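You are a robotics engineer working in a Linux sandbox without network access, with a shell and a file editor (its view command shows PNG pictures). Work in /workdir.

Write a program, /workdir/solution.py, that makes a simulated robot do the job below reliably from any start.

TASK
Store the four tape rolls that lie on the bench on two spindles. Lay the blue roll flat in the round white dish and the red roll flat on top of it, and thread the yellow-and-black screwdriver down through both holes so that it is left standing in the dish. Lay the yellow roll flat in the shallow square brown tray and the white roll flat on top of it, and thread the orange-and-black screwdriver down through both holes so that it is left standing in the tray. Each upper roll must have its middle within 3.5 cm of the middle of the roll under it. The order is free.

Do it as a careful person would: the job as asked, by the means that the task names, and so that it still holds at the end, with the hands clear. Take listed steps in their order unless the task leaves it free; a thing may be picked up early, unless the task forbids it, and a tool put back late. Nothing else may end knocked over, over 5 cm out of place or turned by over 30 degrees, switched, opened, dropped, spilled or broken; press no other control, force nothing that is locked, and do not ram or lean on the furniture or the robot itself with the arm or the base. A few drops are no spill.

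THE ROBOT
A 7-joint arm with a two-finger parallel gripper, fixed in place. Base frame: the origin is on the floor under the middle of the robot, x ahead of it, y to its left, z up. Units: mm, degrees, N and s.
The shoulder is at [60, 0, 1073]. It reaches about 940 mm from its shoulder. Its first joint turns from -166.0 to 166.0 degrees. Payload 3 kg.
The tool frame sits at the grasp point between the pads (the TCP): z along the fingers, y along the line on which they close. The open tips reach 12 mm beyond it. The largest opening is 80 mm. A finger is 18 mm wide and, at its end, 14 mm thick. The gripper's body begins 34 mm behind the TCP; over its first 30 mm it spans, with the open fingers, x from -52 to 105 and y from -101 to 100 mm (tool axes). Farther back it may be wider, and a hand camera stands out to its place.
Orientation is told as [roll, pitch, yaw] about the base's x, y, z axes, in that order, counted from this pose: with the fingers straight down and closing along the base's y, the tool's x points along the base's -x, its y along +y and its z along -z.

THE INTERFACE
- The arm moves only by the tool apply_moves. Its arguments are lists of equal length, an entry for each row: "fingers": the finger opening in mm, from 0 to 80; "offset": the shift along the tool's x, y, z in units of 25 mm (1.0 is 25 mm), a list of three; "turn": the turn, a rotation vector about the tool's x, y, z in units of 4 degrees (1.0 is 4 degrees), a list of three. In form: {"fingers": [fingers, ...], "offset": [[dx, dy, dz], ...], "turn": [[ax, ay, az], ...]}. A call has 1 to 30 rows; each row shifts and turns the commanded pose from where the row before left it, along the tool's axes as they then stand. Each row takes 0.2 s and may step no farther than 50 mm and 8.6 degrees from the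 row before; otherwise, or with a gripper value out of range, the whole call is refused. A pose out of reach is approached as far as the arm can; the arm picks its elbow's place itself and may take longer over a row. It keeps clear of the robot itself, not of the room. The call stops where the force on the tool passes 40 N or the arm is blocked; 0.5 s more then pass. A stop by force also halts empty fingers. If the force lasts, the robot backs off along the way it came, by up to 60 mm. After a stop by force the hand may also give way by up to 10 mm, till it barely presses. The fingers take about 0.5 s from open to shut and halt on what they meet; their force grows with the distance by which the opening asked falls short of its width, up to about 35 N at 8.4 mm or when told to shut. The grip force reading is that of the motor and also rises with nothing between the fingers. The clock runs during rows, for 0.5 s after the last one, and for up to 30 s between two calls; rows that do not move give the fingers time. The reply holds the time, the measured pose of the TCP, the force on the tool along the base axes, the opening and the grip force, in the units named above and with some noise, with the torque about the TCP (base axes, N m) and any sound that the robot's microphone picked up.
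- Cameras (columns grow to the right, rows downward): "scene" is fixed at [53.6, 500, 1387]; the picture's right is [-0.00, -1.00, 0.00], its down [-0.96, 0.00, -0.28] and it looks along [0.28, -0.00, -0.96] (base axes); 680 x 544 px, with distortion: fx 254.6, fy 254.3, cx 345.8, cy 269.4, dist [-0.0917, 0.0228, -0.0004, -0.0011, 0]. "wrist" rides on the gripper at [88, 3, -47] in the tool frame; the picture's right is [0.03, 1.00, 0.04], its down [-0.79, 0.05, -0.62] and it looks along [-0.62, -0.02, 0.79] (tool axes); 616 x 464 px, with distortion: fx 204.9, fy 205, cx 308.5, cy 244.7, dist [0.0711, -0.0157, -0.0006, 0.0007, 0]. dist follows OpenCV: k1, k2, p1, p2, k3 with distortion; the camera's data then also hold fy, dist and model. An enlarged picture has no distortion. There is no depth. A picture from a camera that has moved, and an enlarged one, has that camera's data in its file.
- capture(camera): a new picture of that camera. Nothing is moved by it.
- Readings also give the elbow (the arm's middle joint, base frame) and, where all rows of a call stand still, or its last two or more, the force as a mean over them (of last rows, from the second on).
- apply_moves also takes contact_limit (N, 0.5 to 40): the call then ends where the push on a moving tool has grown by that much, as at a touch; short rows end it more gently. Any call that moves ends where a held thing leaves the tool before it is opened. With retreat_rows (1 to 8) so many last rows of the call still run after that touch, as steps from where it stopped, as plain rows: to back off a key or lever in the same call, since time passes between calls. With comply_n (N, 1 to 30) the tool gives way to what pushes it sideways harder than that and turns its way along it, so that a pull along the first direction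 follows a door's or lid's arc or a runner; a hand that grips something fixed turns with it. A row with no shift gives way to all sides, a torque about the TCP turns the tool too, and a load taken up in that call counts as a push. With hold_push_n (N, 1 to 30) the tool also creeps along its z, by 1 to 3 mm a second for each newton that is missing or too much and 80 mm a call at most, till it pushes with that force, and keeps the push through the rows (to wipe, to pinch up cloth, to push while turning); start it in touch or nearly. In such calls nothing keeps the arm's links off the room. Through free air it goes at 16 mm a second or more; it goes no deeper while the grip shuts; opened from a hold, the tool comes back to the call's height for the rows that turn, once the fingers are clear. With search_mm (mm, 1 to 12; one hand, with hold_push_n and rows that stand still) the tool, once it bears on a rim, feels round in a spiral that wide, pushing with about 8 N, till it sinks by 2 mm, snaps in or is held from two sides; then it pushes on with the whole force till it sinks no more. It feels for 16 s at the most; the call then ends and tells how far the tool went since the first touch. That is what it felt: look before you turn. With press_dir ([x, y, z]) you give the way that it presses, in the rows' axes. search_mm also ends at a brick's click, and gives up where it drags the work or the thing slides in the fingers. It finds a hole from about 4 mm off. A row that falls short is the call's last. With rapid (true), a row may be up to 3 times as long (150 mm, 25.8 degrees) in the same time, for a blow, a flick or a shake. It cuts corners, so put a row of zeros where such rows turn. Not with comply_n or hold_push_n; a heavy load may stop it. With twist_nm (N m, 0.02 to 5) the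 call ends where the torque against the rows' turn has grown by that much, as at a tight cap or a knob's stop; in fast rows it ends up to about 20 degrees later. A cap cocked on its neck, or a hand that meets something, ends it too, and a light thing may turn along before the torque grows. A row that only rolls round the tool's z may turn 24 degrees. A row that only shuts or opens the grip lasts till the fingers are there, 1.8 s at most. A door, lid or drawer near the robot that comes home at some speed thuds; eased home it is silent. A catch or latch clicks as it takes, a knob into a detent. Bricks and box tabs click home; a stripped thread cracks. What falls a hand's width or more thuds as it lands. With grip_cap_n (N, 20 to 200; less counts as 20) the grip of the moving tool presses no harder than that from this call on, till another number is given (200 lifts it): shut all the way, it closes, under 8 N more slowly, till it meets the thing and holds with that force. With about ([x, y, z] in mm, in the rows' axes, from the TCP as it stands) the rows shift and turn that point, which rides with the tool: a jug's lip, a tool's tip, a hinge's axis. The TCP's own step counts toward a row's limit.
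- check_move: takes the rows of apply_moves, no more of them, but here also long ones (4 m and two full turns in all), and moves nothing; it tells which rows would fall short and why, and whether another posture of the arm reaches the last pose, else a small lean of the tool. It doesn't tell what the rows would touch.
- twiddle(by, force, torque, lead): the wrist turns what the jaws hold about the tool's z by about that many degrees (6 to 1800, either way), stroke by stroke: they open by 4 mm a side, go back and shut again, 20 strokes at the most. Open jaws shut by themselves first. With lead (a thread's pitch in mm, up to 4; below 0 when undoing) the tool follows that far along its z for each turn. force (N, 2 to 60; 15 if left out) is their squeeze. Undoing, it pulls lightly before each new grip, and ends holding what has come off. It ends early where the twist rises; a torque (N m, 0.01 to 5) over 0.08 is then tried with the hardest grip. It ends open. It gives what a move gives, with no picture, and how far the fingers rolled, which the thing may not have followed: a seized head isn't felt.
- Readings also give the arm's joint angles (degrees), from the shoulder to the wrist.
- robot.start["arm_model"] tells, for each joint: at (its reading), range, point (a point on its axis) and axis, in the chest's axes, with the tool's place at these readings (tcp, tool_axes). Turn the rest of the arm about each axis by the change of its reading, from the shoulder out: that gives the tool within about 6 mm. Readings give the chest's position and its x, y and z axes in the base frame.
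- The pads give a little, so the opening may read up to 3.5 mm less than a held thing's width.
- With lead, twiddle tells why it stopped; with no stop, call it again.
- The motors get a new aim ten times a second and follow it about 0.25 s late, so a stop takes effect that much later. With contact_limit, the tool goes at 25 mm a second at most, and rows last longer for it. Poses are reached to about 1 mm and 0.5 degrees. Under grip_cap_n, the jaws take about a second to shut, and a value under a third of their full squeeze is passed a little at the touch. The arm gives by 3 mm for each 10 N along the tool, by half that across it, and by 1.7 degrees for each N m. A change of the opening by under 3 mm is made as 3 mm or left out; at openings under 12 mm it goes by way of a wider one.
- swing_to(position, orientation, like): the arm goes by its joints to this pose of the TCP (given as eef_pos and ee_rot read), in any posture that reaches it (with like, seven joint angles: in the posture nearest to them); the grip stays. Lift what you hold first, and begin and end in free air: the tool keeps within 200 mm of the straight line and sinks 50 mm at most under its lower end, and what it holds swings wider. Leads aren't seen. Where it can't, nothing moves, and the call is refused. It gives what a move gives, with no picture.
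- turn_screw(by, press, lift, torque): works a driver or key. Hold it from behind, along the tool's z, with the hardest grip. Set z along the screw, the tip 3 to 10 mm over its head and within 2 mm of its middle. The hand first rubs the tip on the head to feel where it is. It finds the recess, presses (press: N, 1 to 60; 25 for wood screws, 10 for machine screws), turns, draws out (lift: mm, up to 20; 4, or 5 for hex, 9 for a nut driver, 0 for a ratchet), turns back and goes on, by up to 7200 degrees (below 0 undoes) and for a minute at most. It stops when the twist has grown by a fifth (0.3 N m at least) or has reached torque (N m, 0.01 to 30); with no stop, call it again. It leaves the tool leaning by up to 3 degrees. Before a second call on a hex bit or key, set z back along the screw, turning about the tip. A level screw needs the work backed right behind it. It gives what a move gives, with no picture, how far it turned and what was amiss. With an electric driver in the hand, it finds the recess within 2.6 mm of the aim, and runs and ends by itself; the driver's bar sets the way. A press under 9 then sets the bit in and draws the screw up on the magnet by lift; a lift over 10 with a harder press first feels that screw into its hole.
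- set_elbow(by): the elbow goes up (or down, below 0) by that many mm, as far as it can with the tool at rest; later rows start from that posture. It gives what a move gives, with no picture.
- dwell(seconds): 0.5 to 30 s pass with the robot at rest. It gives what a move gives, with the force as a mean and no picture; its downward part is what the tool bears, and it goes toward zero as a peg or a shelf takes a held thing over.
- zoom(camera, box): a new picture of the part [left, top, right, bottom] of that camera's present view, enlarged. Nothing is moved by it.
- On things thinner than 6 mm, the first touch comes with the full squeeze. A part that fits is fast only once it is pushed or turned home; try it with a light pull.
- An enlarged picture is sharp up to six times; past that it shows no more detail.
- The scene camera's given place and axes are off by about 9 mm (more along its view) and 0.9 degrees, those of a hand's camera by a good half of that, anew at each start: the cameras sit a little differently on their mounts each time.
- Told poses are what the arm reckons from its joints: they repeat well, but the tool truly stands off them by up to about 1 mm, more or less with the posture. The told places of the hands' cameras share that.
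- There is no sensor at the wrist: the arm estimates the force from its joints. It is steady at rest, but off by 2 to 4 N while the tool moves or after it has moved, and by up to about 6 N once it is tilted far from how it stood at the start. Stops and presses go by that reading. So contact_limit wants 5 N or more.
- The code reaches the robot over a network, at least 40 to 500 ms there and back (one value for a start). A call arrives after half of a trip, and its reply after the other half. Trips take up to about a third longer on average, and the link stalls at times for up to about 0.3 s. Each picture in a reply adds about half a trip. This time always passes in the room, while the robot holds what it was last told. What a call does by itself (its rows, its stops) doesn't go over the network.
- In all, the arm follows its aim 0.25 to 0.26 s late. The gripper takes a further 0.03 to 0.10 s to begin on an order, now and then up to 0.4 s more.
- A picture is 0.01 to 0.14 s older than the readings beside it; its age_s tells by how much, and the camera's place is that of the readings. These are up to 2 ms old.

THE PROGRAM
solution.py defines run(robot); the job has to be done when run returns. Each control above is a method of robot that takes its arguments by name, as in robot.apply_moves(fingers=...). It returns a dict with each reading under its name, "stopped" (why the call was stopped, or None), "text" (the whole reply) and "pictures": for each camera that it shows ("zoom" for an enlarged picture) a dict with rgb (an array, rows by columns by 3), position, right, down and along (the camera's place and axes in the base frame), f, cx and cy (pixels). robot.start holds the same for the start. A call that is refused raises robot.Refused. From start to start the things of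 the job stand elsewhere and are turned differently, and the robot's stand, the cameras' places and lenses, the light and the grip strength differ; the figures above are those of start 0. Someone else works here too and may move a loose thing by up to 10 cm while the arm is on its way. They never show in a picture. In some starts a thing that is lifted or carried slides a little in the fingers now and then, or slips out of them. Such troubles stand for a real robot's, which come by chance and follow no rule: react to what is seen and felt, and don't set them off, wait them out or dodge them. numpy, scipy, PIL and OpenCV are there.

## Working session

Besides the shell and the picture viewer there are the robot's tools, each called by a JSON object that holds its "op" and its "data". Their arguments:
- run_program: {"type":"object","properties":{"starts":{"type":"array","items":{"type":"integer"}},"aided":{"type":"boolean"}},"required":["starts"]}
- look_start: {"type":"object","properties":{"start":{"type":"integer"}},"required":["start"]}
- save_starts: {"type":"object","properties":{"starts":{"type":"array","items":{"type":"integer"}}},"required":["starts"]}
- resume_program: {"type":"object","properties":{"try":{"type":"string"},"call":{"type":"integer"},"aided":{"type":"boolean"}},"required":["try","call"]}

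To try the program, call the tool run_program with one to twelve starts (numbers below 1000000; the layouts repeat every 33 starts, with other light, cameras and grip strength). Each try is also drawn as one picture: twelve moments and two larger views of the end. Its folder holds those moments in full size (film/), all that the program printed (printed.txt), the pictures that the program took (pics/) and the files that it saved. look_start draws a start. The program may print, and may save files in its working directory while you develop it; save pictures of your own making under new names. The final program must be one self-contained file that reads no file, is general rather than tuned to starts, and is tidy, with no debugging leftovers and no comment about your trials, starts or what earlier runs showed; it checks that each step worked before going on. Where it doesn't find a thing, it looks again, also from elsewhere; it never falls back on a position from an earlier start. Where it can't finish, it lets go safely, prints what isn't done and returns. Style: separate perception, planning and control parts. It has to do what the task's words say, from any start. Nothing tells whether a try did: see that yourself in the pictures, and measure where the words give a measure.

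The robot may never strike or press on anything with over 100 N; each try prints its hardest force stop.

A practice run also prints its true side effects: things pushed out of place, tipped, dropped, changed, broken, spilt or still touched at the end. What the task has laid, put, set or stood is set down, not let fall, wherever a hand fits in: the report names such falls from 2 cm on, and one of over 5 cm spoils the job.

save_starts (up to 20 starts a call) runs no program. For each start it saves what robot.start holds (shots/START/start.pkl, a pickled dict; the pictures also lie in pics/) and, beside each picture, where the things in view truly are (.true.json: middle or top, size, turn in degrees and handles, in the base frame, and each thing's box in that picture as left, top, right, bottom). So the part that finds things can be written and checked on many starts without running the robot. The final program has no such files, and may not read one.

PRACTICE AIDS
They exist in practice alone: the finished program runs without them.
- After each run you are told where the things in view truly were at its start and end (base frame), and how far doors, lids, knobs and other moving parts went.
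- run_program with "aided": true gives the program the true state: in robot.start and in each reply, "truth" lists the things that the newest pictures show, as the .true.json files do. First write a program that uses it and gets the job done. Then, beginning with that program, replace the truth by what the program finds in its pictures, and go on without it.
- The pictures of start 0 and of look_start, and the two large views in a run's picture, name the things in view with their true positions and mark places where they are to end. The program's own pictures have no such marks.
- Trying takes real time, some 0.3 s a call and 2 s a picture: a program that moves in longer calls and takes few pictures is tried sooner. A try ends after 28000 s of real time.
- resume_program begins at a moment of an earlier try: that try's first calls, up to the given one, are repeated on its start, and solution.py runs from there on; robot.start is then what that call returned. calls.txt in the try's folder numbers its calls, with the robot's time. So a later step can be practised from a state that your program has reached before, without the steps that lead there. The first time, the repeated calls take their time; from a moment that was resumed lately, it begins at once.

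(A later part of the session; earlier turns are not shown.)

{"op": "run_program", "data": {"starts": [224,225,226,227,228,229,230,231,232,233,234,235]}}

```text
start 224: the program ran to its end; ended at 378 s after 163 calls; force stops 0; side effects: none; picture: runs/040_start224/film.png
truly, at the start (base frame, mm): parcel tape roll middle [664.0, 169.0, 848.0], turned -142.0 degrees; trinket dish middle [659.0, 320.0, 836.0], turned 46.0 degrees; parcel tape roll middle [816.0, 4.0, 848.0], turned -77.0 degrees; flat screwdriver middle [353.0, 634.0, 840.0], turned -141.0 degrees; trinket dish top [659.0, 320.0, 832.0], turned 46.0 degrees; parcel tape roll middle [382.0, 532.0, 848.0], turned -145.0 degrees; brown tray top [538.0, 460.0, 827.0], turned -79.0 degrees; parcel tape roll middle [858.0, 236.0, 848.0], turned -146.0 degrees; cross screwdriver middle [286.0, 715.0, 839.0], turned -112.0 degrees; tray middle [538.0, 460.0, 839.0], turned -79.0 degrees
truly, at the end (base frame, mm): parcel tape roll middle [658.0, 321.0, 872.0], turned -108.0 degrees; trinket dish middle [659.0, 320.0, 836.0], turned 46.0 degrees; parcel tape roll middle [658.0, 321.0, 920.0], turned 149.0 degrees; flat screwdriver middle [677.0, 323.0, 939.0], turned -176.0 degrees; parcel tape roll middle [538.0, 461.0, 852.0], turned -120.0 degrees; parcel tape roll middle [539.0, 462.0, 900.0], turned -140.0 degrees; cross screwdriver middle [561.0, 441.0, 927.0], turned 140.0 degrees; order carton left flap middle [799.0, 449.0, 982.0], turned to 117.6 degrees (shut 0.0, open 170.0); tray middle [538.0, 460.0, 839.0], turned -79.0 degrees
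truly, parts that move: order carton left flap turns from 0 (shut) to 170 (open) degrees: 117.6 at the start, 117.6 to 117.6 on the way, 117.6 at the end; order carton front flap turns from 0 (shut) to 170 (open) degrees: 121.1 at the start, 121.1 to 121.1 on the way, 121.1 at the end; order carton back flap turns from 0 (shut) to 170 (open) degrees: 109 at the start, 109 to 109 on the way, 109 at the end; barcode scanner power switch turns from -10 (shut) to 10 (open) degrees: -10 at the start, -10 to -10 on the way, -10 at the end; postal scale tare button slides from 0 (shut) to 3 (open) mm: -0 at the start, -0 to -0 on the way, -0 at the end; postal scale power switch turns from -10 (shut) to 10 (open) degrees: -10 at the start, -10 to -10 on the way, -10 at the end
Both spindles are complete.

start 225: the program ran to its end; ended at 335 s after 172 calls; force stops 0; side effects: none; picture: runs/040_start225/film.png
truly, at the start (base frame, mm): parcel tape roll middle [620.0, 259.0, 854.0], turned -130.0 degrees; trinket dish middle [562.0, 395.0, 842.0], turned 130.0 degrees; parcel tape roll middle [708.0, 151.0, 854.0], turned 49.0 degrees; flat screwdriver middle [191.0, 685.0, 845.0], turned -133.0 degrees; trinket dish top [562.0, 395.0, 838.0], turned 130.0 degrees; parcel tape roll middle [279.0, 586.0, 854.0], turned -150.0 degrees; brown tray top [436.0, 526.0, 833.0], turned -95.0 degrees; parcel tape roll middle [760.0, 413.0, 854.0], turned 99.0 degrees; cross screwdriver middle [65.0, 790.0, 845.0], turned 142.0 degrees; tray middle [436.0, 526.0, 845.0], turned -95.0 degrees; order carton left flap middle [639.0, 569.0, 975.0], turned to 145.2 degrees (shut 0.0, open 170.0); order carton front flap middle [810.0, 460.0, 977.0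], turned to 149.5 degrees (shut 0.0, open 170.0); earphones box middle [557.0, 635.0, 847.0], turned -56.0 degrees
truly, at the end (base frame, mm): parcel tape roll middle [562.0, 395.0, 878.0], turned 173.0 degrees; trinket dish middle [563.0, 395.0, 842.0], turned 130.0 degrees; parcel tape roll middle [563.0, 395.0, 926.0], turned 165.0 degrees; flat screwdriver middle [580.0, 400.0, 944.0], turned -167.0 degrees; parcel tape roll middle [436.0, 526.0, 858.0], turned 133.0 degrees; parcel tape roll middle [437.0, 526.0, 906.0], turned 75.0 degrees; cross screwdriver middle [459.0, 506.0, 935.0], turned 142.0 degrees; order carton left flap middle [639.0, 569.0, 975.0], turned to 145.2 degrees (shut 0.0, open 170.0); tray middle [436.0, 526.0, 845.0], turned -95.0 degrees
truly, parts that move: order carton left flap turns from 0 (shut) to 170 (open) degrees: 145.2 at the start, 145.2 to 145.2 on the way, 145.2 at the end; order carton front flap turns from 0 (shut) to 170 (open) degrees: 149.5 at the start, 149.5 to 149.5 on the way, 149.5 at the end; order carton back flap turns from 0 (shut) to 170 (open) degrees: 127.4 at the start, 127.4 to 127.4 on the way, 127.4 at the end; postal scale tare button slides from 0 (shut) to 3 (open) mm: -0 at the start, -0 to -0 on the way, -0 at the end; barcode scanner power switch turns from -10 (shut) to 10 (open) degrees: -10 at the start, -10 to -10 on the way, -10 at the end; postal scale power switch turns from -10 (shut) to 10 (open) degrees: -10 at the start, -10 to -10 on the way, -10 at the end; order carton right flap turns from 0 (shut) to 170 (open) degrees: 148.6 at the start, 148.6 to 148.6 on the way, 148.6 at the end
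Both spindles are complete.

start 226: the program ran to its end; ended at 330 s after 159 calls; force stops 0; side effects: none; picture: runs/040_start226/film.png
truly, at the start (base frame, mm): parcel tape roll middle [566.0, 367.0, 842.0], turned -136.0 degrees; trinket dish middle [500.0, 511.0, 830.0], turned -31.0 degrees; parcel tape roll middle [699.0, 281.0, 842.0], turned -57.0 degrees; flat screwdriver middle [143.0, 765.0, 834.0], turned -143.0 degrees; trinket dish top [500.0, 511.0, 826.0], turned -31.0 degrees; parcel tape roll middle [185.0, 642.0, 842.0], turned 124.0 degrees; brown tray top [391.0, 626.0, 822.0], turned -135.0 degrees; parcel tape roll middle [711.0, 441.0, 842.0], turned -109.0 degrees; cross screwdriver middle [63.0, 838.0, 834.0], turned 62.0 degrees
truly, at the end (base frame, mm): parcel tape roll middle [500.0, 511.0, 866.0], turned -132.0 degrees; trinket dish middle [500.0, 511.0, 830.0], turned -31.0 degrees; parcel tape roll middle [501.0, 512.0, 914.0], turned -61.0 degrees; flat screwdriver middle [520.0, 511.0, 933.0], turned 180.0 degrees; parcel tape roll middle [393.0, 624.0, 846.0], turned 123.0 degrees; parcel tape roll middle [392.0, 622.0, 894.0], turned -103.0 degrees; cross screwdriver middle [419.0, 609.0, 921.0], turned 150.0 degrees; tray middle [391.0, 626.0, 833.0], turned -135.0 degrees
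truly, parts that move: order carton front flap turns from 0 (shut) to 170 (open) degrees: 126.2 at the start, 126.2 to 126.2 on the way, 126.2 at the end; order carton right flap turns from 0 (shut) to 170 (open) degrees: 129.1 at the start, 129.1 to 129.1 on the way, 129.1 at the end; order carton left flap turns from 0 (shut) to 170 (open) degrees: 128.7 at the start, 128.7 to 128.7 on the way, 128.7 at the end; barcode scanner power switch turns from -10 (shut) to 10 (open) degrees: -10 at the start, -10 to -10 on the way, -10 at the end; postal scale tare button slides from 0 (shut) to 3 (open) mm: -0 at the start, -0 to -0 on the way, -0 at the end; postal scale power switch turns from -10 (shut) to 10 (open) degrees: -10 at the start, -10 to -10 on the way, -10 at the end; order carton back flap turns from 0 (shut) to 170 (open) degrees: 127.2 at the start, 127.2 to 127.2 on the way, 127.2 at the end
Both spindles are complete.

start 227: the program ran to its end; ended at 406 s after 193 calls; force stops 0; side effects: none; picture: runs/040_start227/film.png
truly, at the start (base frame, mm): parcel tape roll middle [662.0, 242.0, 848.0], turned -154.0 degrees; trinket dish middle [605.0, 427.0, 836.0], turned -69.0 degrees; parcel tape roll middle [838.0, 179.0, 848.0], turned -60.0 degrees; flat screwdriver middle [268.0, 762.0, 840.0], turned 137.0 degrees; trinket dish top [605.0, 427.0, 832.0], turned -69.0 degrees; parcel tape roll middle [281.0, 559.0, 848.0], turned -150.0 degrees; brown tray top [448.0, 525.0, 828.0], turned 47.0 degrees; parcel tape roll middle [820.0, 395.0, 848.0], turned 36.0 degrees; cross screwdriver middle [112.0, 790.0, 840.0], turned 127.0 degrees
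truly, at the end (base frame, mm): parcel tape roll middle [603.0, 427.0, 872.0], turned -124.0 degrees; trinket dish middle [605.0, 427.0, 836.0], turned -69.0 degrees; parcel tape roll middle [605.0, 427.0, 920.0], turned 120.0 degrees; flat screwdriver middle [623.0, 433.0, 938.0], turned -168.0 degrees; parcel tape roll middle [449.0, 524.0, 852.0], turned 120.0 degrees; brown tray top [448.0, 525.0, 828.0], turned 47.0 degrees; parcel tape roll middle [449.0, 524.0, 900.0], turned 35.0 degrees; cross screwdriver middle [473.0, 508.0, 929.0], turned 151.0 degrees; tray middle [448.0, 525.0, 839.0], turned 47.0 degrees
truly, parts that move: order carton front flap turns from 0 (shut) to 170 (open) degrees: 150.5 at the start, 150.5 to 150.5 on the way, 150.5 at the end; postal scale power switch turns from -10 (shut) to 10 (open) degrees: -10 at the start, -10 to -10 on the way, -10 at the end; postal scale tare button slides from 0 (shut) to 3 (open) mm: -0 at the start, -0 to -0 on the way, -0 at the end; order carton right flap turns from 0 (shut) to 170 (open) degrees: 140 at the start, 140 to 140 on the way, 140 at the end; order carton left flap turns from 0 (shut) to 170 (open) degrees: 123.4 at the start, 123.4 to 123.4 on the way, 123.4 at the end; barcode scanner power switch turns from -10 (shut) to 10 (open) degrees: -10 at the start, -10 to -10 on the way, -10 at the end; order carton back flap turns from 0 (shut) to 170 (open) degrees: 156.7 at the start, 156.7 to 156.7 on the way, 156.7 at the end
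Both spindles are complete.

start 228: the program ran to its end; ended at 579 s after 277 calls; force stops 0; side effects: tape x19 doesn't lie flat; picture: runs/040_start228/film.png
truly, at the start (base frame, mm): parcel tape roll middle [605.0, 266.0, 836.0], turned -39.0 degrees; trinket dish middle [670.0, 399.0, 824.0], turned 44.0 degrees; parcel tape roll middle [760.0, 151.0, 836.0], turned 100.0 degrees; flat screwdriver middle [372.0, 679.0, 827.0], turned -46.0 degrees; trinket dish top [670.0, 399.0, 820.0], turned 44.0 degrees; parcel tape roll middle [307.0, 563.0, 836.0], turned 122.0 degrees; brown tray top [456.0, 488.0, 815.0], turned -143.0 degrees; parcel tape roll middle [793.0, 347.0, 836.0], turned -150.0 degrees; cross screwdriver middle [204.0, 745.0, 827.0], turned -127.0 degrees; tray middle [456.0, 488.0, 827.0], turned -143.0 degrees; earphones box middle [607.0, 576.0, 829.0], turned -71.0 degrees; order carton front flap middle [762.0, 454.0, 949.0], turned to 163.6 degrees (shut 0.0, open 170.0)
truly, at the end (base frame, mm): parcel tape roll middle [667.0, 402.0, 860.0], turned 34.0 degrees; trinket dish middle [667.0, 400.0, 824.0], turned 42.0 degrees; parcel tape roll middle [668.0, 402.0, 908.0], turned 45.0 degrees; flat screwdriver middle [646.0, 398.0, 925.0], turned -7.0 degrees; parcel tape roll middle [450.0, 501.0, 840.0], turned 162.0 degrees; brown tray top [456.0, 489.0, 815.0], turned -143.0 degrees; parcel tape roll middle [515.0, 471.0, 879.0], turned -38.0 degrees; cross screwdriver middle [496.0, 486.0, 877.0], turned 162.0 degrees; order carton front flap middle [762.0, 454.0, 949.0], turned to 163.6 degrees (shut 0.0, open 170.0)
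truly, parts that move: order carton front flap turns from 0 (shut) to 170 (open) degrees: 163.6 at the start, 163.6 to 163.6 on the way, 163.6 at the end; postal scale tare button slides from 0 (shut) to 3 (open) mm: -0 at the start, -0 to -0 on the way, -0 at the end; order carton left flap turns from 0 (shut) to 170 (open) degrees: 138.1 at the start, 138.1 to 138.1 on the way, 138.1 at the end; barcode scanner power switch turns from -10 (shut) to 10 (open) degrees: -10 at the start, -10 to -10 on the way, -10 at the end; postal scale power switch turns from -10 (shut) to 10 (open) degrees: -10 at the start, -10 to -10 on the way, -10 at the end; order carton right flap turns from 0 (shut) to 170 (open) degrees: 155.3 at the start, 155.3 to 155.3 on the way, 155.3 at the end; order carton back flap turns from 0 (shut) to 170 (open) degrees: 154.8 at the start, 154.8 to 154.8 on the way, 154.8 at the end
Setback: the fingers have missed the orange screwdriver.
Setback: the fingers have missed the orange screwdriver.
Setback: the fingers have missed the orange screwdriver.
Setback: there is no clear way to grip the white roll.
Setback: there is no clear way to grip the white roll.
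Setback: there is no clear way to grip the white roll.
Setback: there is no clear way to grip the white roll.
Setback: there is no clear way to grip the white roll.
Setback: there is no clear way to grip the white roll.
Not in place: white roll, orange screwdriver.

start 229: the program ran to its end; ended at 313 s after 156 calls; force stops 0; side effects: none; picture: runs/040_start229/film.png
truly, at the start (base frame, mm): parcel tape roll middle [665.0, 238.0, 846.0], turned -148.0 degrees; trinket dish middle [649.0, 397.0, 834.0], turned -145.0 degrees; parcel tape roll middle [868.0, 74.0, 846.0], turned -25.0 degrees; flat screwdriver middle [266.0, 663.0, 837.0], turned -143.0 degrees; trinket dish top [649.0, 397.0, 830.0], turned -145.0 degrees; parcel tape roll middle [317.0, 559.0, 846.0], turned -71.0 degrees; brown tray top [504.0, 484.0, 825.0], turned -142.0 degrees; parcel tape roll middle [771.0, 315.0, 846.0], turned 157.0 degrees; cross screwdriver middle [169.0, 810.0, 837.0], turned 43.0 degrees
truly, at the end (base frame, mm): parcel tape roll middle [649.0, 398.0, 870.0], turned -92.0 degrees; trinket dish middle [649.0, 397.0, 834.0], turned -146.0 degrees; parcel tape roll middle [647.0, 397.0, 918.0], turned -20.0 degrees; flat screwdriver middle [663.0, 386.0, 936.0], turned 143.0 degrees; parcel tape roll middle [503.0, 486.0, 850.0], turned -80.0 degrees; parcel tape roll middle [503.0, 486.0, 898.0], turned 156.0 degrees; cross screwdriver middle [533.0, 473.0, 925.0], turned 166.0 degrees; tray middle [504.0, 484.0, 837.0], turned -142.0 degrees
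truly, parts that move: order carton front flap turns from 0 (shut) to 170 (open) degrees: 119 at the start, 119 to 119 on the way, 119 at the end; order carton right flap turns from 0 (shut) to 170 (open) degrees: 167.7 at the start, 167.7 to 167.7 on the way, 167.7 at the end; order carton left flap turns from 0 (shut) to 170 (open) degrees: 161.2 at the start, 161.2 to 161.2 on the way, 161.2 at the end; barcode scanner power switch turns from -10 (shut) to 10 (open) degrees: -10 at the start, -10 to -10 on the way, -10 at the end; postal scale tare button slides from 0 (shut) to 3 (open) mm: -0 at the start, -0 to -0 on the way, -0 at the end; postal scale power switch turns from -10 (shut) to 10 (open) degrees: -10 at the start, -10 to -10 on the way, -10 at the end; label printer print button slides from 0 (shut) to 3 (open) mm: -0 at the start, -0 to -0 on the way, -0 at the end
Both spindles are complete.

start 230: the program ran to its end; ended at 641 s after 403 calls; force stops 0; side effects: none; picture: runs/040_start230/film.png
truly, at the start (base frame, mm): parcel tape roll middle [591.0, 280.0, 835.0], turned -114.0 degrees; trinket dish middle [595.0, 467.0, 823.0], turned 119.0 degrees; parcel tape roll middle [793.0, 155.0, 835.0], turned 180.0 degrees; flat screwdriver middle [188.0, 704.0, 826.0], turned -149.0 degrees; trinket dish top [595.0, 467.0, 819.0], turned 119.0 degrees; parcel tape roll middle [285.0, 576.0, 835.0], turned -89.0 degrees; brown tray top [446.0, 521.0, 814.0], turned -124.0 degrees; parcel tape roll middle [744.0, 374.0, 835.0], turned -85.0 degrees; cross screwdriver middle [119.0, 789.0, 826.0], turned -119.0 degrees; tray middle [446.0, 521.0, 826.0], turned -124.0 degrees; order carton right flap middle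 [828.0, 463.0, 965.0], turned to 129.0 degrees (shut 0.0, open 170.0); order carton front flap middle [713.0, 623.0, 958.0], turned to 148.7 degrees (shut 0.0, open 170.0)
truly, at the end (base frame, mm): parcel tape roll middle [594.0, 465.0, 859.0], turned 22.0 degrees; trinket dish middle [596.0, 467.0, 823.0], turned 119.0 degrees; parcel tape roll middle [591.0, 462.0, 907.0], turned -72.0 degrees; flat screwdriver middle [610.0, 469.0, 926.0], turned -165.0 degrees; parcel tape roll middle [447.0, 522.0, 839.0], turned -74.0 degrees; brown tray top [447.0, 521.0, 814.0], turned -124.0 degrees; parcel tape roll middle [447.0, 523.0, 887.0], turned -84.0 degrees; cross screwdriver middle [309.0, 636.0, 819.0], turned 161.0 degrees; tray middle [447.0, 521.0, 826.0], turned -124.0 degrees
truly, parts that move: order carton right flap turns from 0 (shut) to 170 (open) degrees: 129 at the start, 129 to 129 on the way, 129 at the end; order carton front flap turns from 0 (shut) to 170 (open) degrees: 148.7 at the start, 148.7 to 148.7 on the way, 148.7 at the end; postal scale tare button slides from 0 (shut) to 3 (open) mm: -0 at the start, -0 to -0 on the way, -0 at the end; postal scale power switch turns from -10 (shut) to 10 (open) degrees: -10 at the start, -10 to -10 on the way, -10 at the end; barcode scanner power switch turns from -10 (shut) to 10 (open) degrees: -10 at the start, -10 to -10 on the way, -10 at the end; order carton back flap turns from 0 (shut) to 170 (open) degrees: 145.1 at the start, 145.1 to 145.1 on the way, 145.1 at the end; order carton left flap turns from 0 (shut) to 170 (open) degrees: 122.3 at the start, 122.3 to 122.3 on the way, 122.3 at the end
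Setback: the red roll has slipped out of the fingers.
Setback: the orange screwdriver has slipped out of the fingers.
Setback: the orange screwdriver does not stay where it is.
Setback: the orange screwdriver does not stay where it is.
Setback: the orange screwdriver does not stay where it is.
Setback: the orange screwdriver does not stay where it is.
Setback: the orange screwdriver does not stay where it is.
Setback: the orange screwdriver does not stay where it is.
Setback: the orange screwdriver does not stay where it is.
Setback: the orange screwdriver does not stay where it is.
Setback: the orange screwdriver does not stay where it is.
Not in place: orange screwdriver.

start 231: the program ran to its end; ended at 294 s after 157 calls; force stops 0; side effects: none; picture: runs/040_start231/film.png
truly, at the start (base frame, mm): parcel tape roll middle [658.0, 205.0, 836.0], turned -139.0 degrees; trinket dish middle [648.0, 344.0, 824.0], turned -151.0 degrees; parcel tape roll middle [842.0, 62.0, 836.0], turned 28.0 degrees; flat screwdriver middle [297.0, 650.0, 828.0], turned -139.0 degrees; trinket dish top [648.0, 344.0, 820.0], turned -151.0 degrees; parcel tape roll middle [309.0, 526.0, 836.0], turned 120.0 degrees; brown tray top [524.0, 477.0, 816.0], turned -48.0 degrees; parcel tape roll middle [813.0, 248.0, 836.0], turned 150.0 degrees; cross screwdriver middle [162.0, 750.0, 828.0], turned -176.0 degrees; tray middle [524.0, 477.0, 827.0], turned -48.0 degrees; earphones box middle [652.0, 589.0, 830.0], turned -44.0 degrees
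truly, at the end (base frame, mm): parcel tape roll middle [646.0, 344.0, 860.0], turned -103.0 degrees; trinket dish middle [648.0, 344.0, 824.0], turned -151.0 degrees; parcel tape roll middle [646.0, 346.0, 908.0], turned 33.0 degrees; flat screwdriver middle [663.0, 337.0, 927.0], turned 161.0 degrees; parcel tape roll middle [524.0, 478.0, 840.0], turned 150.0 degrees; brown tray top [524.0, 477.0, 816.0], turned -48.0 degrees; parcel tape roll middle [525.0, 477.0, 888.0], turned 158.0 degrees; cross screwdriver middle [547.0, 456.0, 917.0], turned 140.0 degrees; tray middle [524.0, 477.0, 827.0], turned -48.0 degrees
truly, parts that move: order carton front flap turns from 0 (shut) to 170 (open) degrees: 145.2 at the start, 145.2 to 145.2 on the way, 145.2 at the end; postal scale tare button slides from 0 (shut) to 3 (open) mm: -0 at the start, -0 to -0 on the way, -0 at the end; postal scale power switch turns from -10 (shut) to 10 (open) degrees: -10 at the start, -10 to -10 on the way, -10 at the end; order carton right flap turns from 0 (shut) to 170 (open) degrees: 135.6 at the start, 135.6 to 135.6 on the way, 135.6 at the end; order carton left flap turns from 0 (shut) to 170 (open) degrees: 135.2 at the start, 135.2 to 135.2 on the way, 135.2 at the end; barcode scanner power switch turns from -10 (shut) to 10 (open) degrees: -10 at the start, -10 to -10 on the way, -10 at the end
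Both spindles are complete.

start 232: the program ran to its end; ended at 338 s after 165 calls; force stops 0; side effects: none; picture: runs/040_start232/film.png
truly, at the start (base frame, mm): parcel tape roll middle [669.0, 240.0, 845.0], turned -143.0 degrees; trinket dish middle [630.0, 433.0, 833.0], turned 130.0 degrees; parcel tape roll middle [803.0, 127.0, 845.0], turned -20.0 degrees; flat screwdriver middle [263.0, 667.0, 836.0], turned -120.0 degrees; trinket dish top [630.0, 433.0, 829.0], turned 130.0 degrees; parcel tape roll middle [338.0, 600.0, 845.0], turned -162.0 degrees; brown tray top [485.0, 495.0, 824.0], turned -136.0 degrees; parcel tape roll middle [829.0, 368.0, 845.0], turned 136.0 degrees; cross screwdriver middle [189.0, 834.0, 836.0], turned 107.0 degrees
truly, at the end (base frame, mm): parcel tape roll middle [630.0, 433.0, 869.0], turned 86.0 degrees; trinket dish middle [630.0, 433.0, 833.0], turned 130.0 degrees; parcel tape roll middle [629.0, 432.0, 917.0], turned -48.0 degrees; flat screwdriver middle [648.0, 435.0, 935.0], turned -166.0 degrees; parcel tape roll middle [484.0, 495.0, 849.0], turned 148.0 degrees; parcel tape roll middle [485.0, 495.0, 897.0], turned 147.0 degrees; cross screwdriver middle [513.0, 484.0, 926.0], turned 162.0 degrees; tray middle [485.0, 495.0, 836.0], turned -136.0 degrees
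truly, parts that move: order carton front flap turns from 0 (shut) to 170 (open) degrees: 145.9 at the start, 145.9 to 145.9 on the way, 145.9 at the end; order carton left flap turns from 0 (shut) to 170 (open) degrees: 169.8 at the start, 169.8 to 169.8 on the way, 169.8 at the end; order carton right flap turns from 0 (shut) to 170 (open) degrees: 152.5 at the start, 152.5 to 152.5 on the way, 152.5 at the end; barcode scanner power switch turns from -10 (shut) to 10 (open) degrees: -10 at the start, -10 to -10 on the way, -10 at the end; postal scale tare button slides from 0 (shut) to 3 (open) mm: -0 at the start, -0 to -0 on the way, -0 at the end; postal scale power switch turns from -10 (shut) to 10 (open) degrees: -10 at the start, -10 to -10 on the way, -10 at the end
Both spindles are complete.

start 233: the program ran to its end; ended at 345 s after 179 calls; force stops 0; side effects: none; picture: runs/040_start233/film.png
truly, at the start (base frame, mm): parcel tape roll middle [608.0, 258.0, 852.0], turned 35.0 degrees; trinket dish middle [641.0, 453.0, 840.0], turned 82.0 degrees; parcel tape roll middle [791.0, 116.0, 852.0], turned -127.0 degrees; flat screwdriver middle [262.0, 716.0, 843.0], turned -137.0 degrees; trinket dish top [641.0, 453.0, 836.0], turned 82.0 degrees; parcel tape roll middle [347.0, 619.0, 852.0], turned 112.0 degrees; brown tray top [491.0, 539.0, 831.0], turned -124.0 degrees; parcel tape roll middle [773.0, 364.0, 852.0], turned 123.0 degrees; cross screwdriver middle [187.0, 891.0, 843.0], turned 146.0 degrees; tray middle [491.0, 539.0, 843.0], turned -124.0 degrees
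truly, at the end (base frame, mm): parcel tape roll middle [639.0, 452.0, 876.0], turned 101.0 degrees; trinket dish middle [640.0, 454.0, 840.0], turned 82.0 degrees; parcel tape roll middle [640.0, 452.0, 924.0], turned 87.0 degrees; flat screwdriver middle [653.0, 438.0, 942.0], turned 149.0 degrees; parcel tape roll middle [491.0, 540.0, 856.0], turned 68.0 degrees; brown tray top [491.0, 539.0, 831.0], turned -124.0 degrees; parcel tape roll middle [491.0, 538.0, 904.0], turned 117.0 degrees; cross screwdriver middle [513.0, 519.0, 932.0], turned 140.0 degrees; order carton front flap middle [768.0, 475.0, 989.0], turned to 119.8 degrees (shut 0.0, open 170.0); tray middle [491.0, 539.0, 843.0], turned -124.0 degrees
truly, parts that move: order carton front flap turns from 0 (shut) to 170 (open) degrees: 119.8 at the start, 119.8 to 119.8 on the way, 119.8 at the end; order carton left flap turns from 0 (shut) to 170 (open) degrees: 119.3 at the start, 119.3 to 119.3 on the way, 119.3 at the end; barcode scanner power switch turns from -10 (shut) to 10 (open) degrees: -10 at the start, -10 to -10 on the way, -10 at the end; order carton back flap turns from 0 (shut) to 170 (open) degrees: 119.2 at the start, 119.2 to 119.2 on the way, 119.2 at the end; postal scale tare button slides from 0 (shut) to 3 (open) mm: -0 at the start, -0 to -0 on the way, -0 at the end; postal scale power switch turns from -10 (shut) to 10 (open) degrees: -10 at the start, -10 to -10 on the way, -10 at the end; order carton right flap turns from 0 (shut) to 170 (open) degrees: 158.1 at the start, 158.1 to 158.1 on the way, 158.1 at the end; label printer print button slides from 0 (shut) to 3 (open) mm: -0 at the start, -0 to -0 on the way, -0 at the end
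Both spindles are complete.

start 234: the program ran to its end; ended at 304 s after 159 calls; force stops 0; side effects: none; picture: runs/040_start234/film.png
truly, at the start (base frame, mm): parcel tape roll middle [504.0, 228.0, 847.0], turned 149.0 degrees; trinket dish middle [588.0, 409.0, 835.0], turned -60.0 degrees; parcel tape roll middle [701.0, 79.0, 847.0], turned 93.0 degrees; flat screwdriver middle [204.0, 633.0, 838.0], turned -151.0 degrees; trinket dish top [588.0, 409.0, 831.0], turned -60.0 degrees; parcel tape roll middle [249.0, 499.0, 847.0], turned 123.0 degrees; brown tray top [424.0, 468.0, 826.0], turned -125.0 degrees; parcel tape roll middle [795.0, 311.0, 847.0], turned -38.0 degrees; cross screwdriver middle [126.0, 742.0, 838.0], turned 115.0 degrees
truly, at the end (base frame, mm): parcel tape roll middle [588.0, 411.0, 871.0], turned -136.0 degrees; trinket dish middle [588.0, 409.0, 835.0], turned -60.0 degrees; parcel tape roll middle [588.0, 410.0, 919.0], turned -2.0 degrees; flat screwdriver middle [607.0, 411.0, 937.0], turned -179.0 degrees; parcel tape roll middle [424.0, 469.0, 851.0], turned 138.0 degrees; brown tray top [424.0, 468.0, 826.0], turned -125.0 degrees; parcel tape roll middle [423.0, 469.0, 899.0], turned -47.0 degrees; cross screwdriver middle [447.0, 450.0, 927.0], turned 140.0 degrees; tray middle [424.0, 468.0, 838.0], turned -125.0 degrees
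truly, parts that move: order carton front flap turns from 0 (shut) to 170 (open) degrees: 121.2 at the start, 121.2 to 121.2 on the way, 121.2 at the end; postal scale tare button slides from 0 (shut) to 3 (open) mm: -0 at the start, -0 to -0 on the way, -0 at the end; order carton left flap turns from 0 (shut) to 170 (open) degrees: 158.1 at the start, 158.1 to 158.1 on the way, 158.1 at the end; barcode scanner power switch turns from -10 (shut) to 10 (open) degrees: -10 at the start, -10 to -10 on the way, -10 at the end; order carton back flap turns from 0 (shut) to 170 (open) degrees: 155.3 at the start, 155.3 to 155.3 on the way, 155.3 at the end; postal scale power switch turns from -10 (shut) to 10 (open) degrees: -10 at the start, -10 to -10 on the way, -10 at the end
Both spindles are complete.

start 235: the program ran to its end; ended at 399 s after 181 calls; force stops 0; side effects: none; picture: runs/040_start235/film.png
truly, at the start (base frame, mm): parcel tape roll middle [655.0, 232.0, 844.0], turned -118.0 degrees; trinket dish middle [647.0, 408.0, 832.0], turned -131.0 degrees; parcel tape roll middle [851.0, 90.0, 844.0], turned 19.0 degrees; flat screwdriver middle [277.0, 711.0, 835.0], turned -130.0 degrees; trinket dish top [647.0, 408.0, 828.0], turned -131.0 degrees; parcel tape roll middle [345.0, 574.0, 844.0], turned -39.0 degrees; brown tray top [502.0, 515.0, 823.0], turned -135.0 degrees; parcel tape roll middle [796.0, 286.0, 844.0], turned 30.0 degrees; cross screwdriver middle [205.0, 868.0, 835.0], turned 173.0 degrees
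truly, at the end (base frame, mm): parcel tape roll middle [646.0, 408.0, 868.0], turned -67.0 degrees; trinket dish middle [647.0, 408.0, 832.0], turned -131.0 degrees; parcel tape roll middle [645.0, 409.0, 916.0], turned 25.0 degrees; flat screwdriver middle [664.0, 406.0, 934.0], turned -179.0 degrees; parcel tape roll middle [502.0, 515.0, 848.0], turned -34.0 degrees; brown tray top [502.0, 516.0, 823.0], turned -135.0 degrees; parcel tape roll middle [502.0, 515.0, 896.0], turned 30.0 degrees; cross screwdriver middle [524.0, 496.0, 925.0], turned 143.0 degrees
truly, parts that move: order carton front flap turns from 0 (shut) to 170 (open) degrees: 148.5 at the start, 148.5 to 148.5 on the way, 148.5 at the end; order carton right flap turns from 0 (shut) to 170 (open) degrees: 166.5 at the start, 166.5 to 166.5 on the way, 166.5 at the end; order carton left flap turns from 0 (shut) to 170 (open) degrees: 131.7 at the start, 131.7 to 131.7 on the way, 131.7 at the end; postal scale tare button slides from 0 (shut) to 3 (open) mm: -0 at the start, -0 to -0 on the way, -0 at the end; barcode scanner power switch turns from -10 (shut) to 10 (open) degrees: -10 at the start, -10 to -10 on the way, -10 at the end; postal scale power switch turns from -10 (shut) to 10 (open) degrees: -10 at the start, -10 to -10 on the way, -10 at the end
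Both spindles are complete.
```

View /workdir/runs/040_start228/film.png

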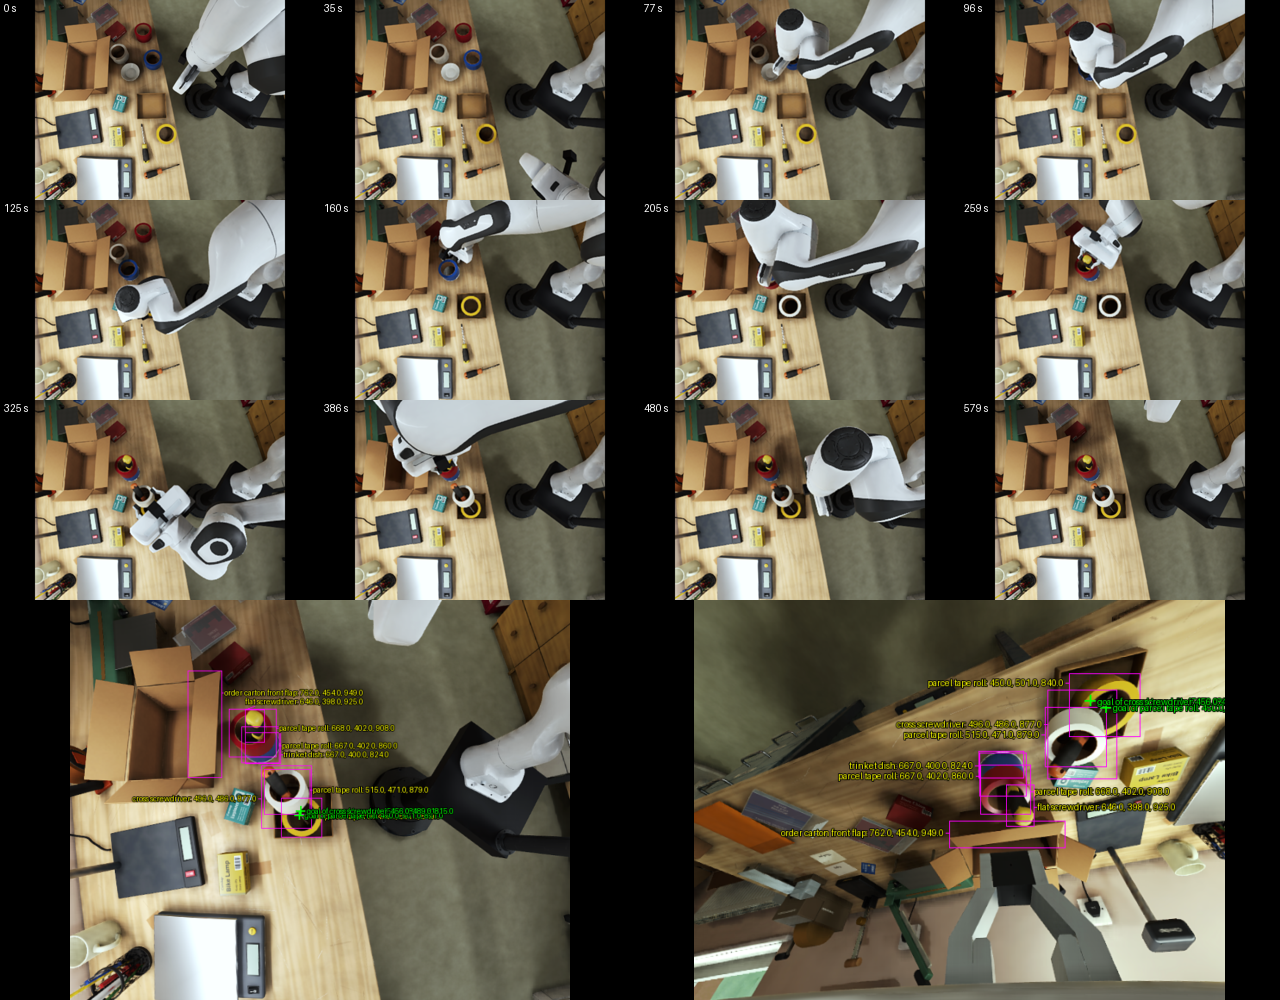

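View /workdir/runs/040_start230/film.png

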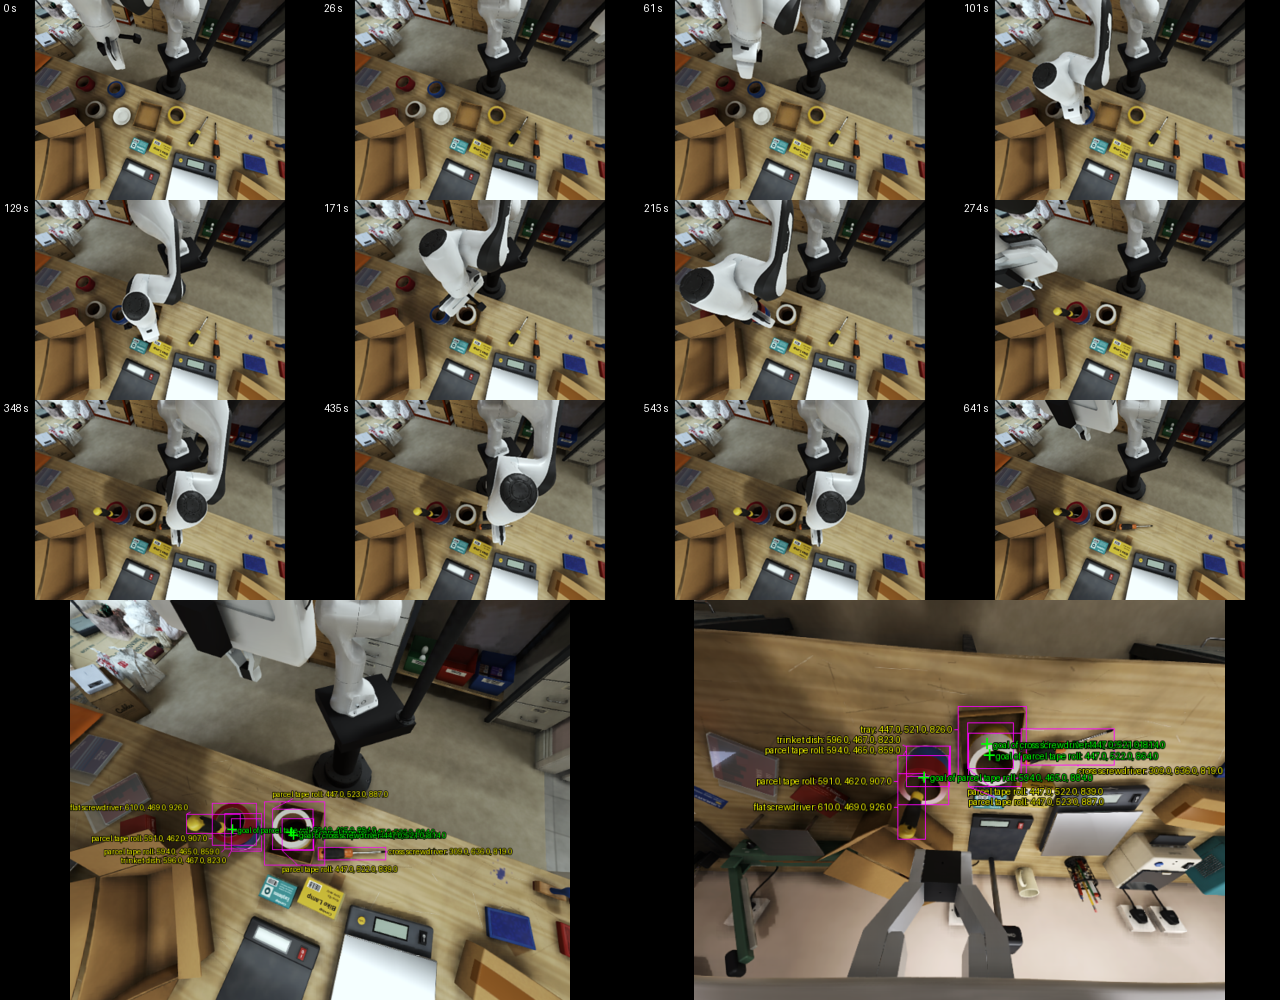

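```bash
cd /workdir && ls . src dev; wc -l src/*; cat dev/build.sh dev/final.sh; ls runs/040_start228/pics | wc -l; ls runs/040_start230/pics | wc -l
```

```text
.:
__pycache__
dev
pics
runs
shots
solution.py
src
start0
view

dev:
S.py
S_old.py
aided_job.py
build.sh
carry.py
carton.py
clouds.py
collect1.py
data.py
e1.py
e2.py
e3.py
e4.py
e_common.py
ed.py
exp.sh
fetches.py
final.sh
flapm.py
flaps.py
flapt.py
gaps.py
inject.py
lean.py
lg.py
lib0.py
moved.py
ortho.py
ov.py
ov.txt
pics.py
py
sheet.py
slides.py
sm.py
spy.py
t1.py
t_cal.py
t_chroma.py
t_drv.py
t_far.py
t_fit.py
t_held.py
t_ik.py
t_lay.py
t_paint.py
t_plan.py
t_search.py
t_slid.py
t_st2.py
t_stereo.py
t_tug.py
t_under.py
t_wb.py
tail.py
top.py
truth.py

src:
a_head.py
b1_view.py
b2_shapes.py
b3_search.py
b4_scene.py
c_kin.py
d_plan.py
e_ctrl.py
f_job.py
  160 src/a_head.py
  120 src/b1_view.py
  196 src/b2_shapes.py
  100 src/b3_search.py
  288 src/b4_scene.py
   72 src/c_kin.py
  434 src/d_plan.py
  118 src/e_ctrl.py
  399 src/f_job.py
 1887 total
cd /workdir; cat src/a_head.py src/b*_*.py src/c_kin.py src/d_plan.py src/e_ctrl.py src/f_job.py dev/tail.py > dev/S.py; cp dev/S.py solution.py
cd /workdir; cat src/a_head.py src/b*_*.py src/c_kin.py src/d_plan.py src/e_ctrl.py src/f_job.py | grep -v '#DEV' > solution.py; python -m py_compile solution.py; wc -l solution.py; grep -n 'note\b\|note_seen\|note_plan\|note_held\|traceback\|rate.last' solution.py; awk 'length>120{print FILENAME": "FNR" "length}' solution.py
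186
398
```

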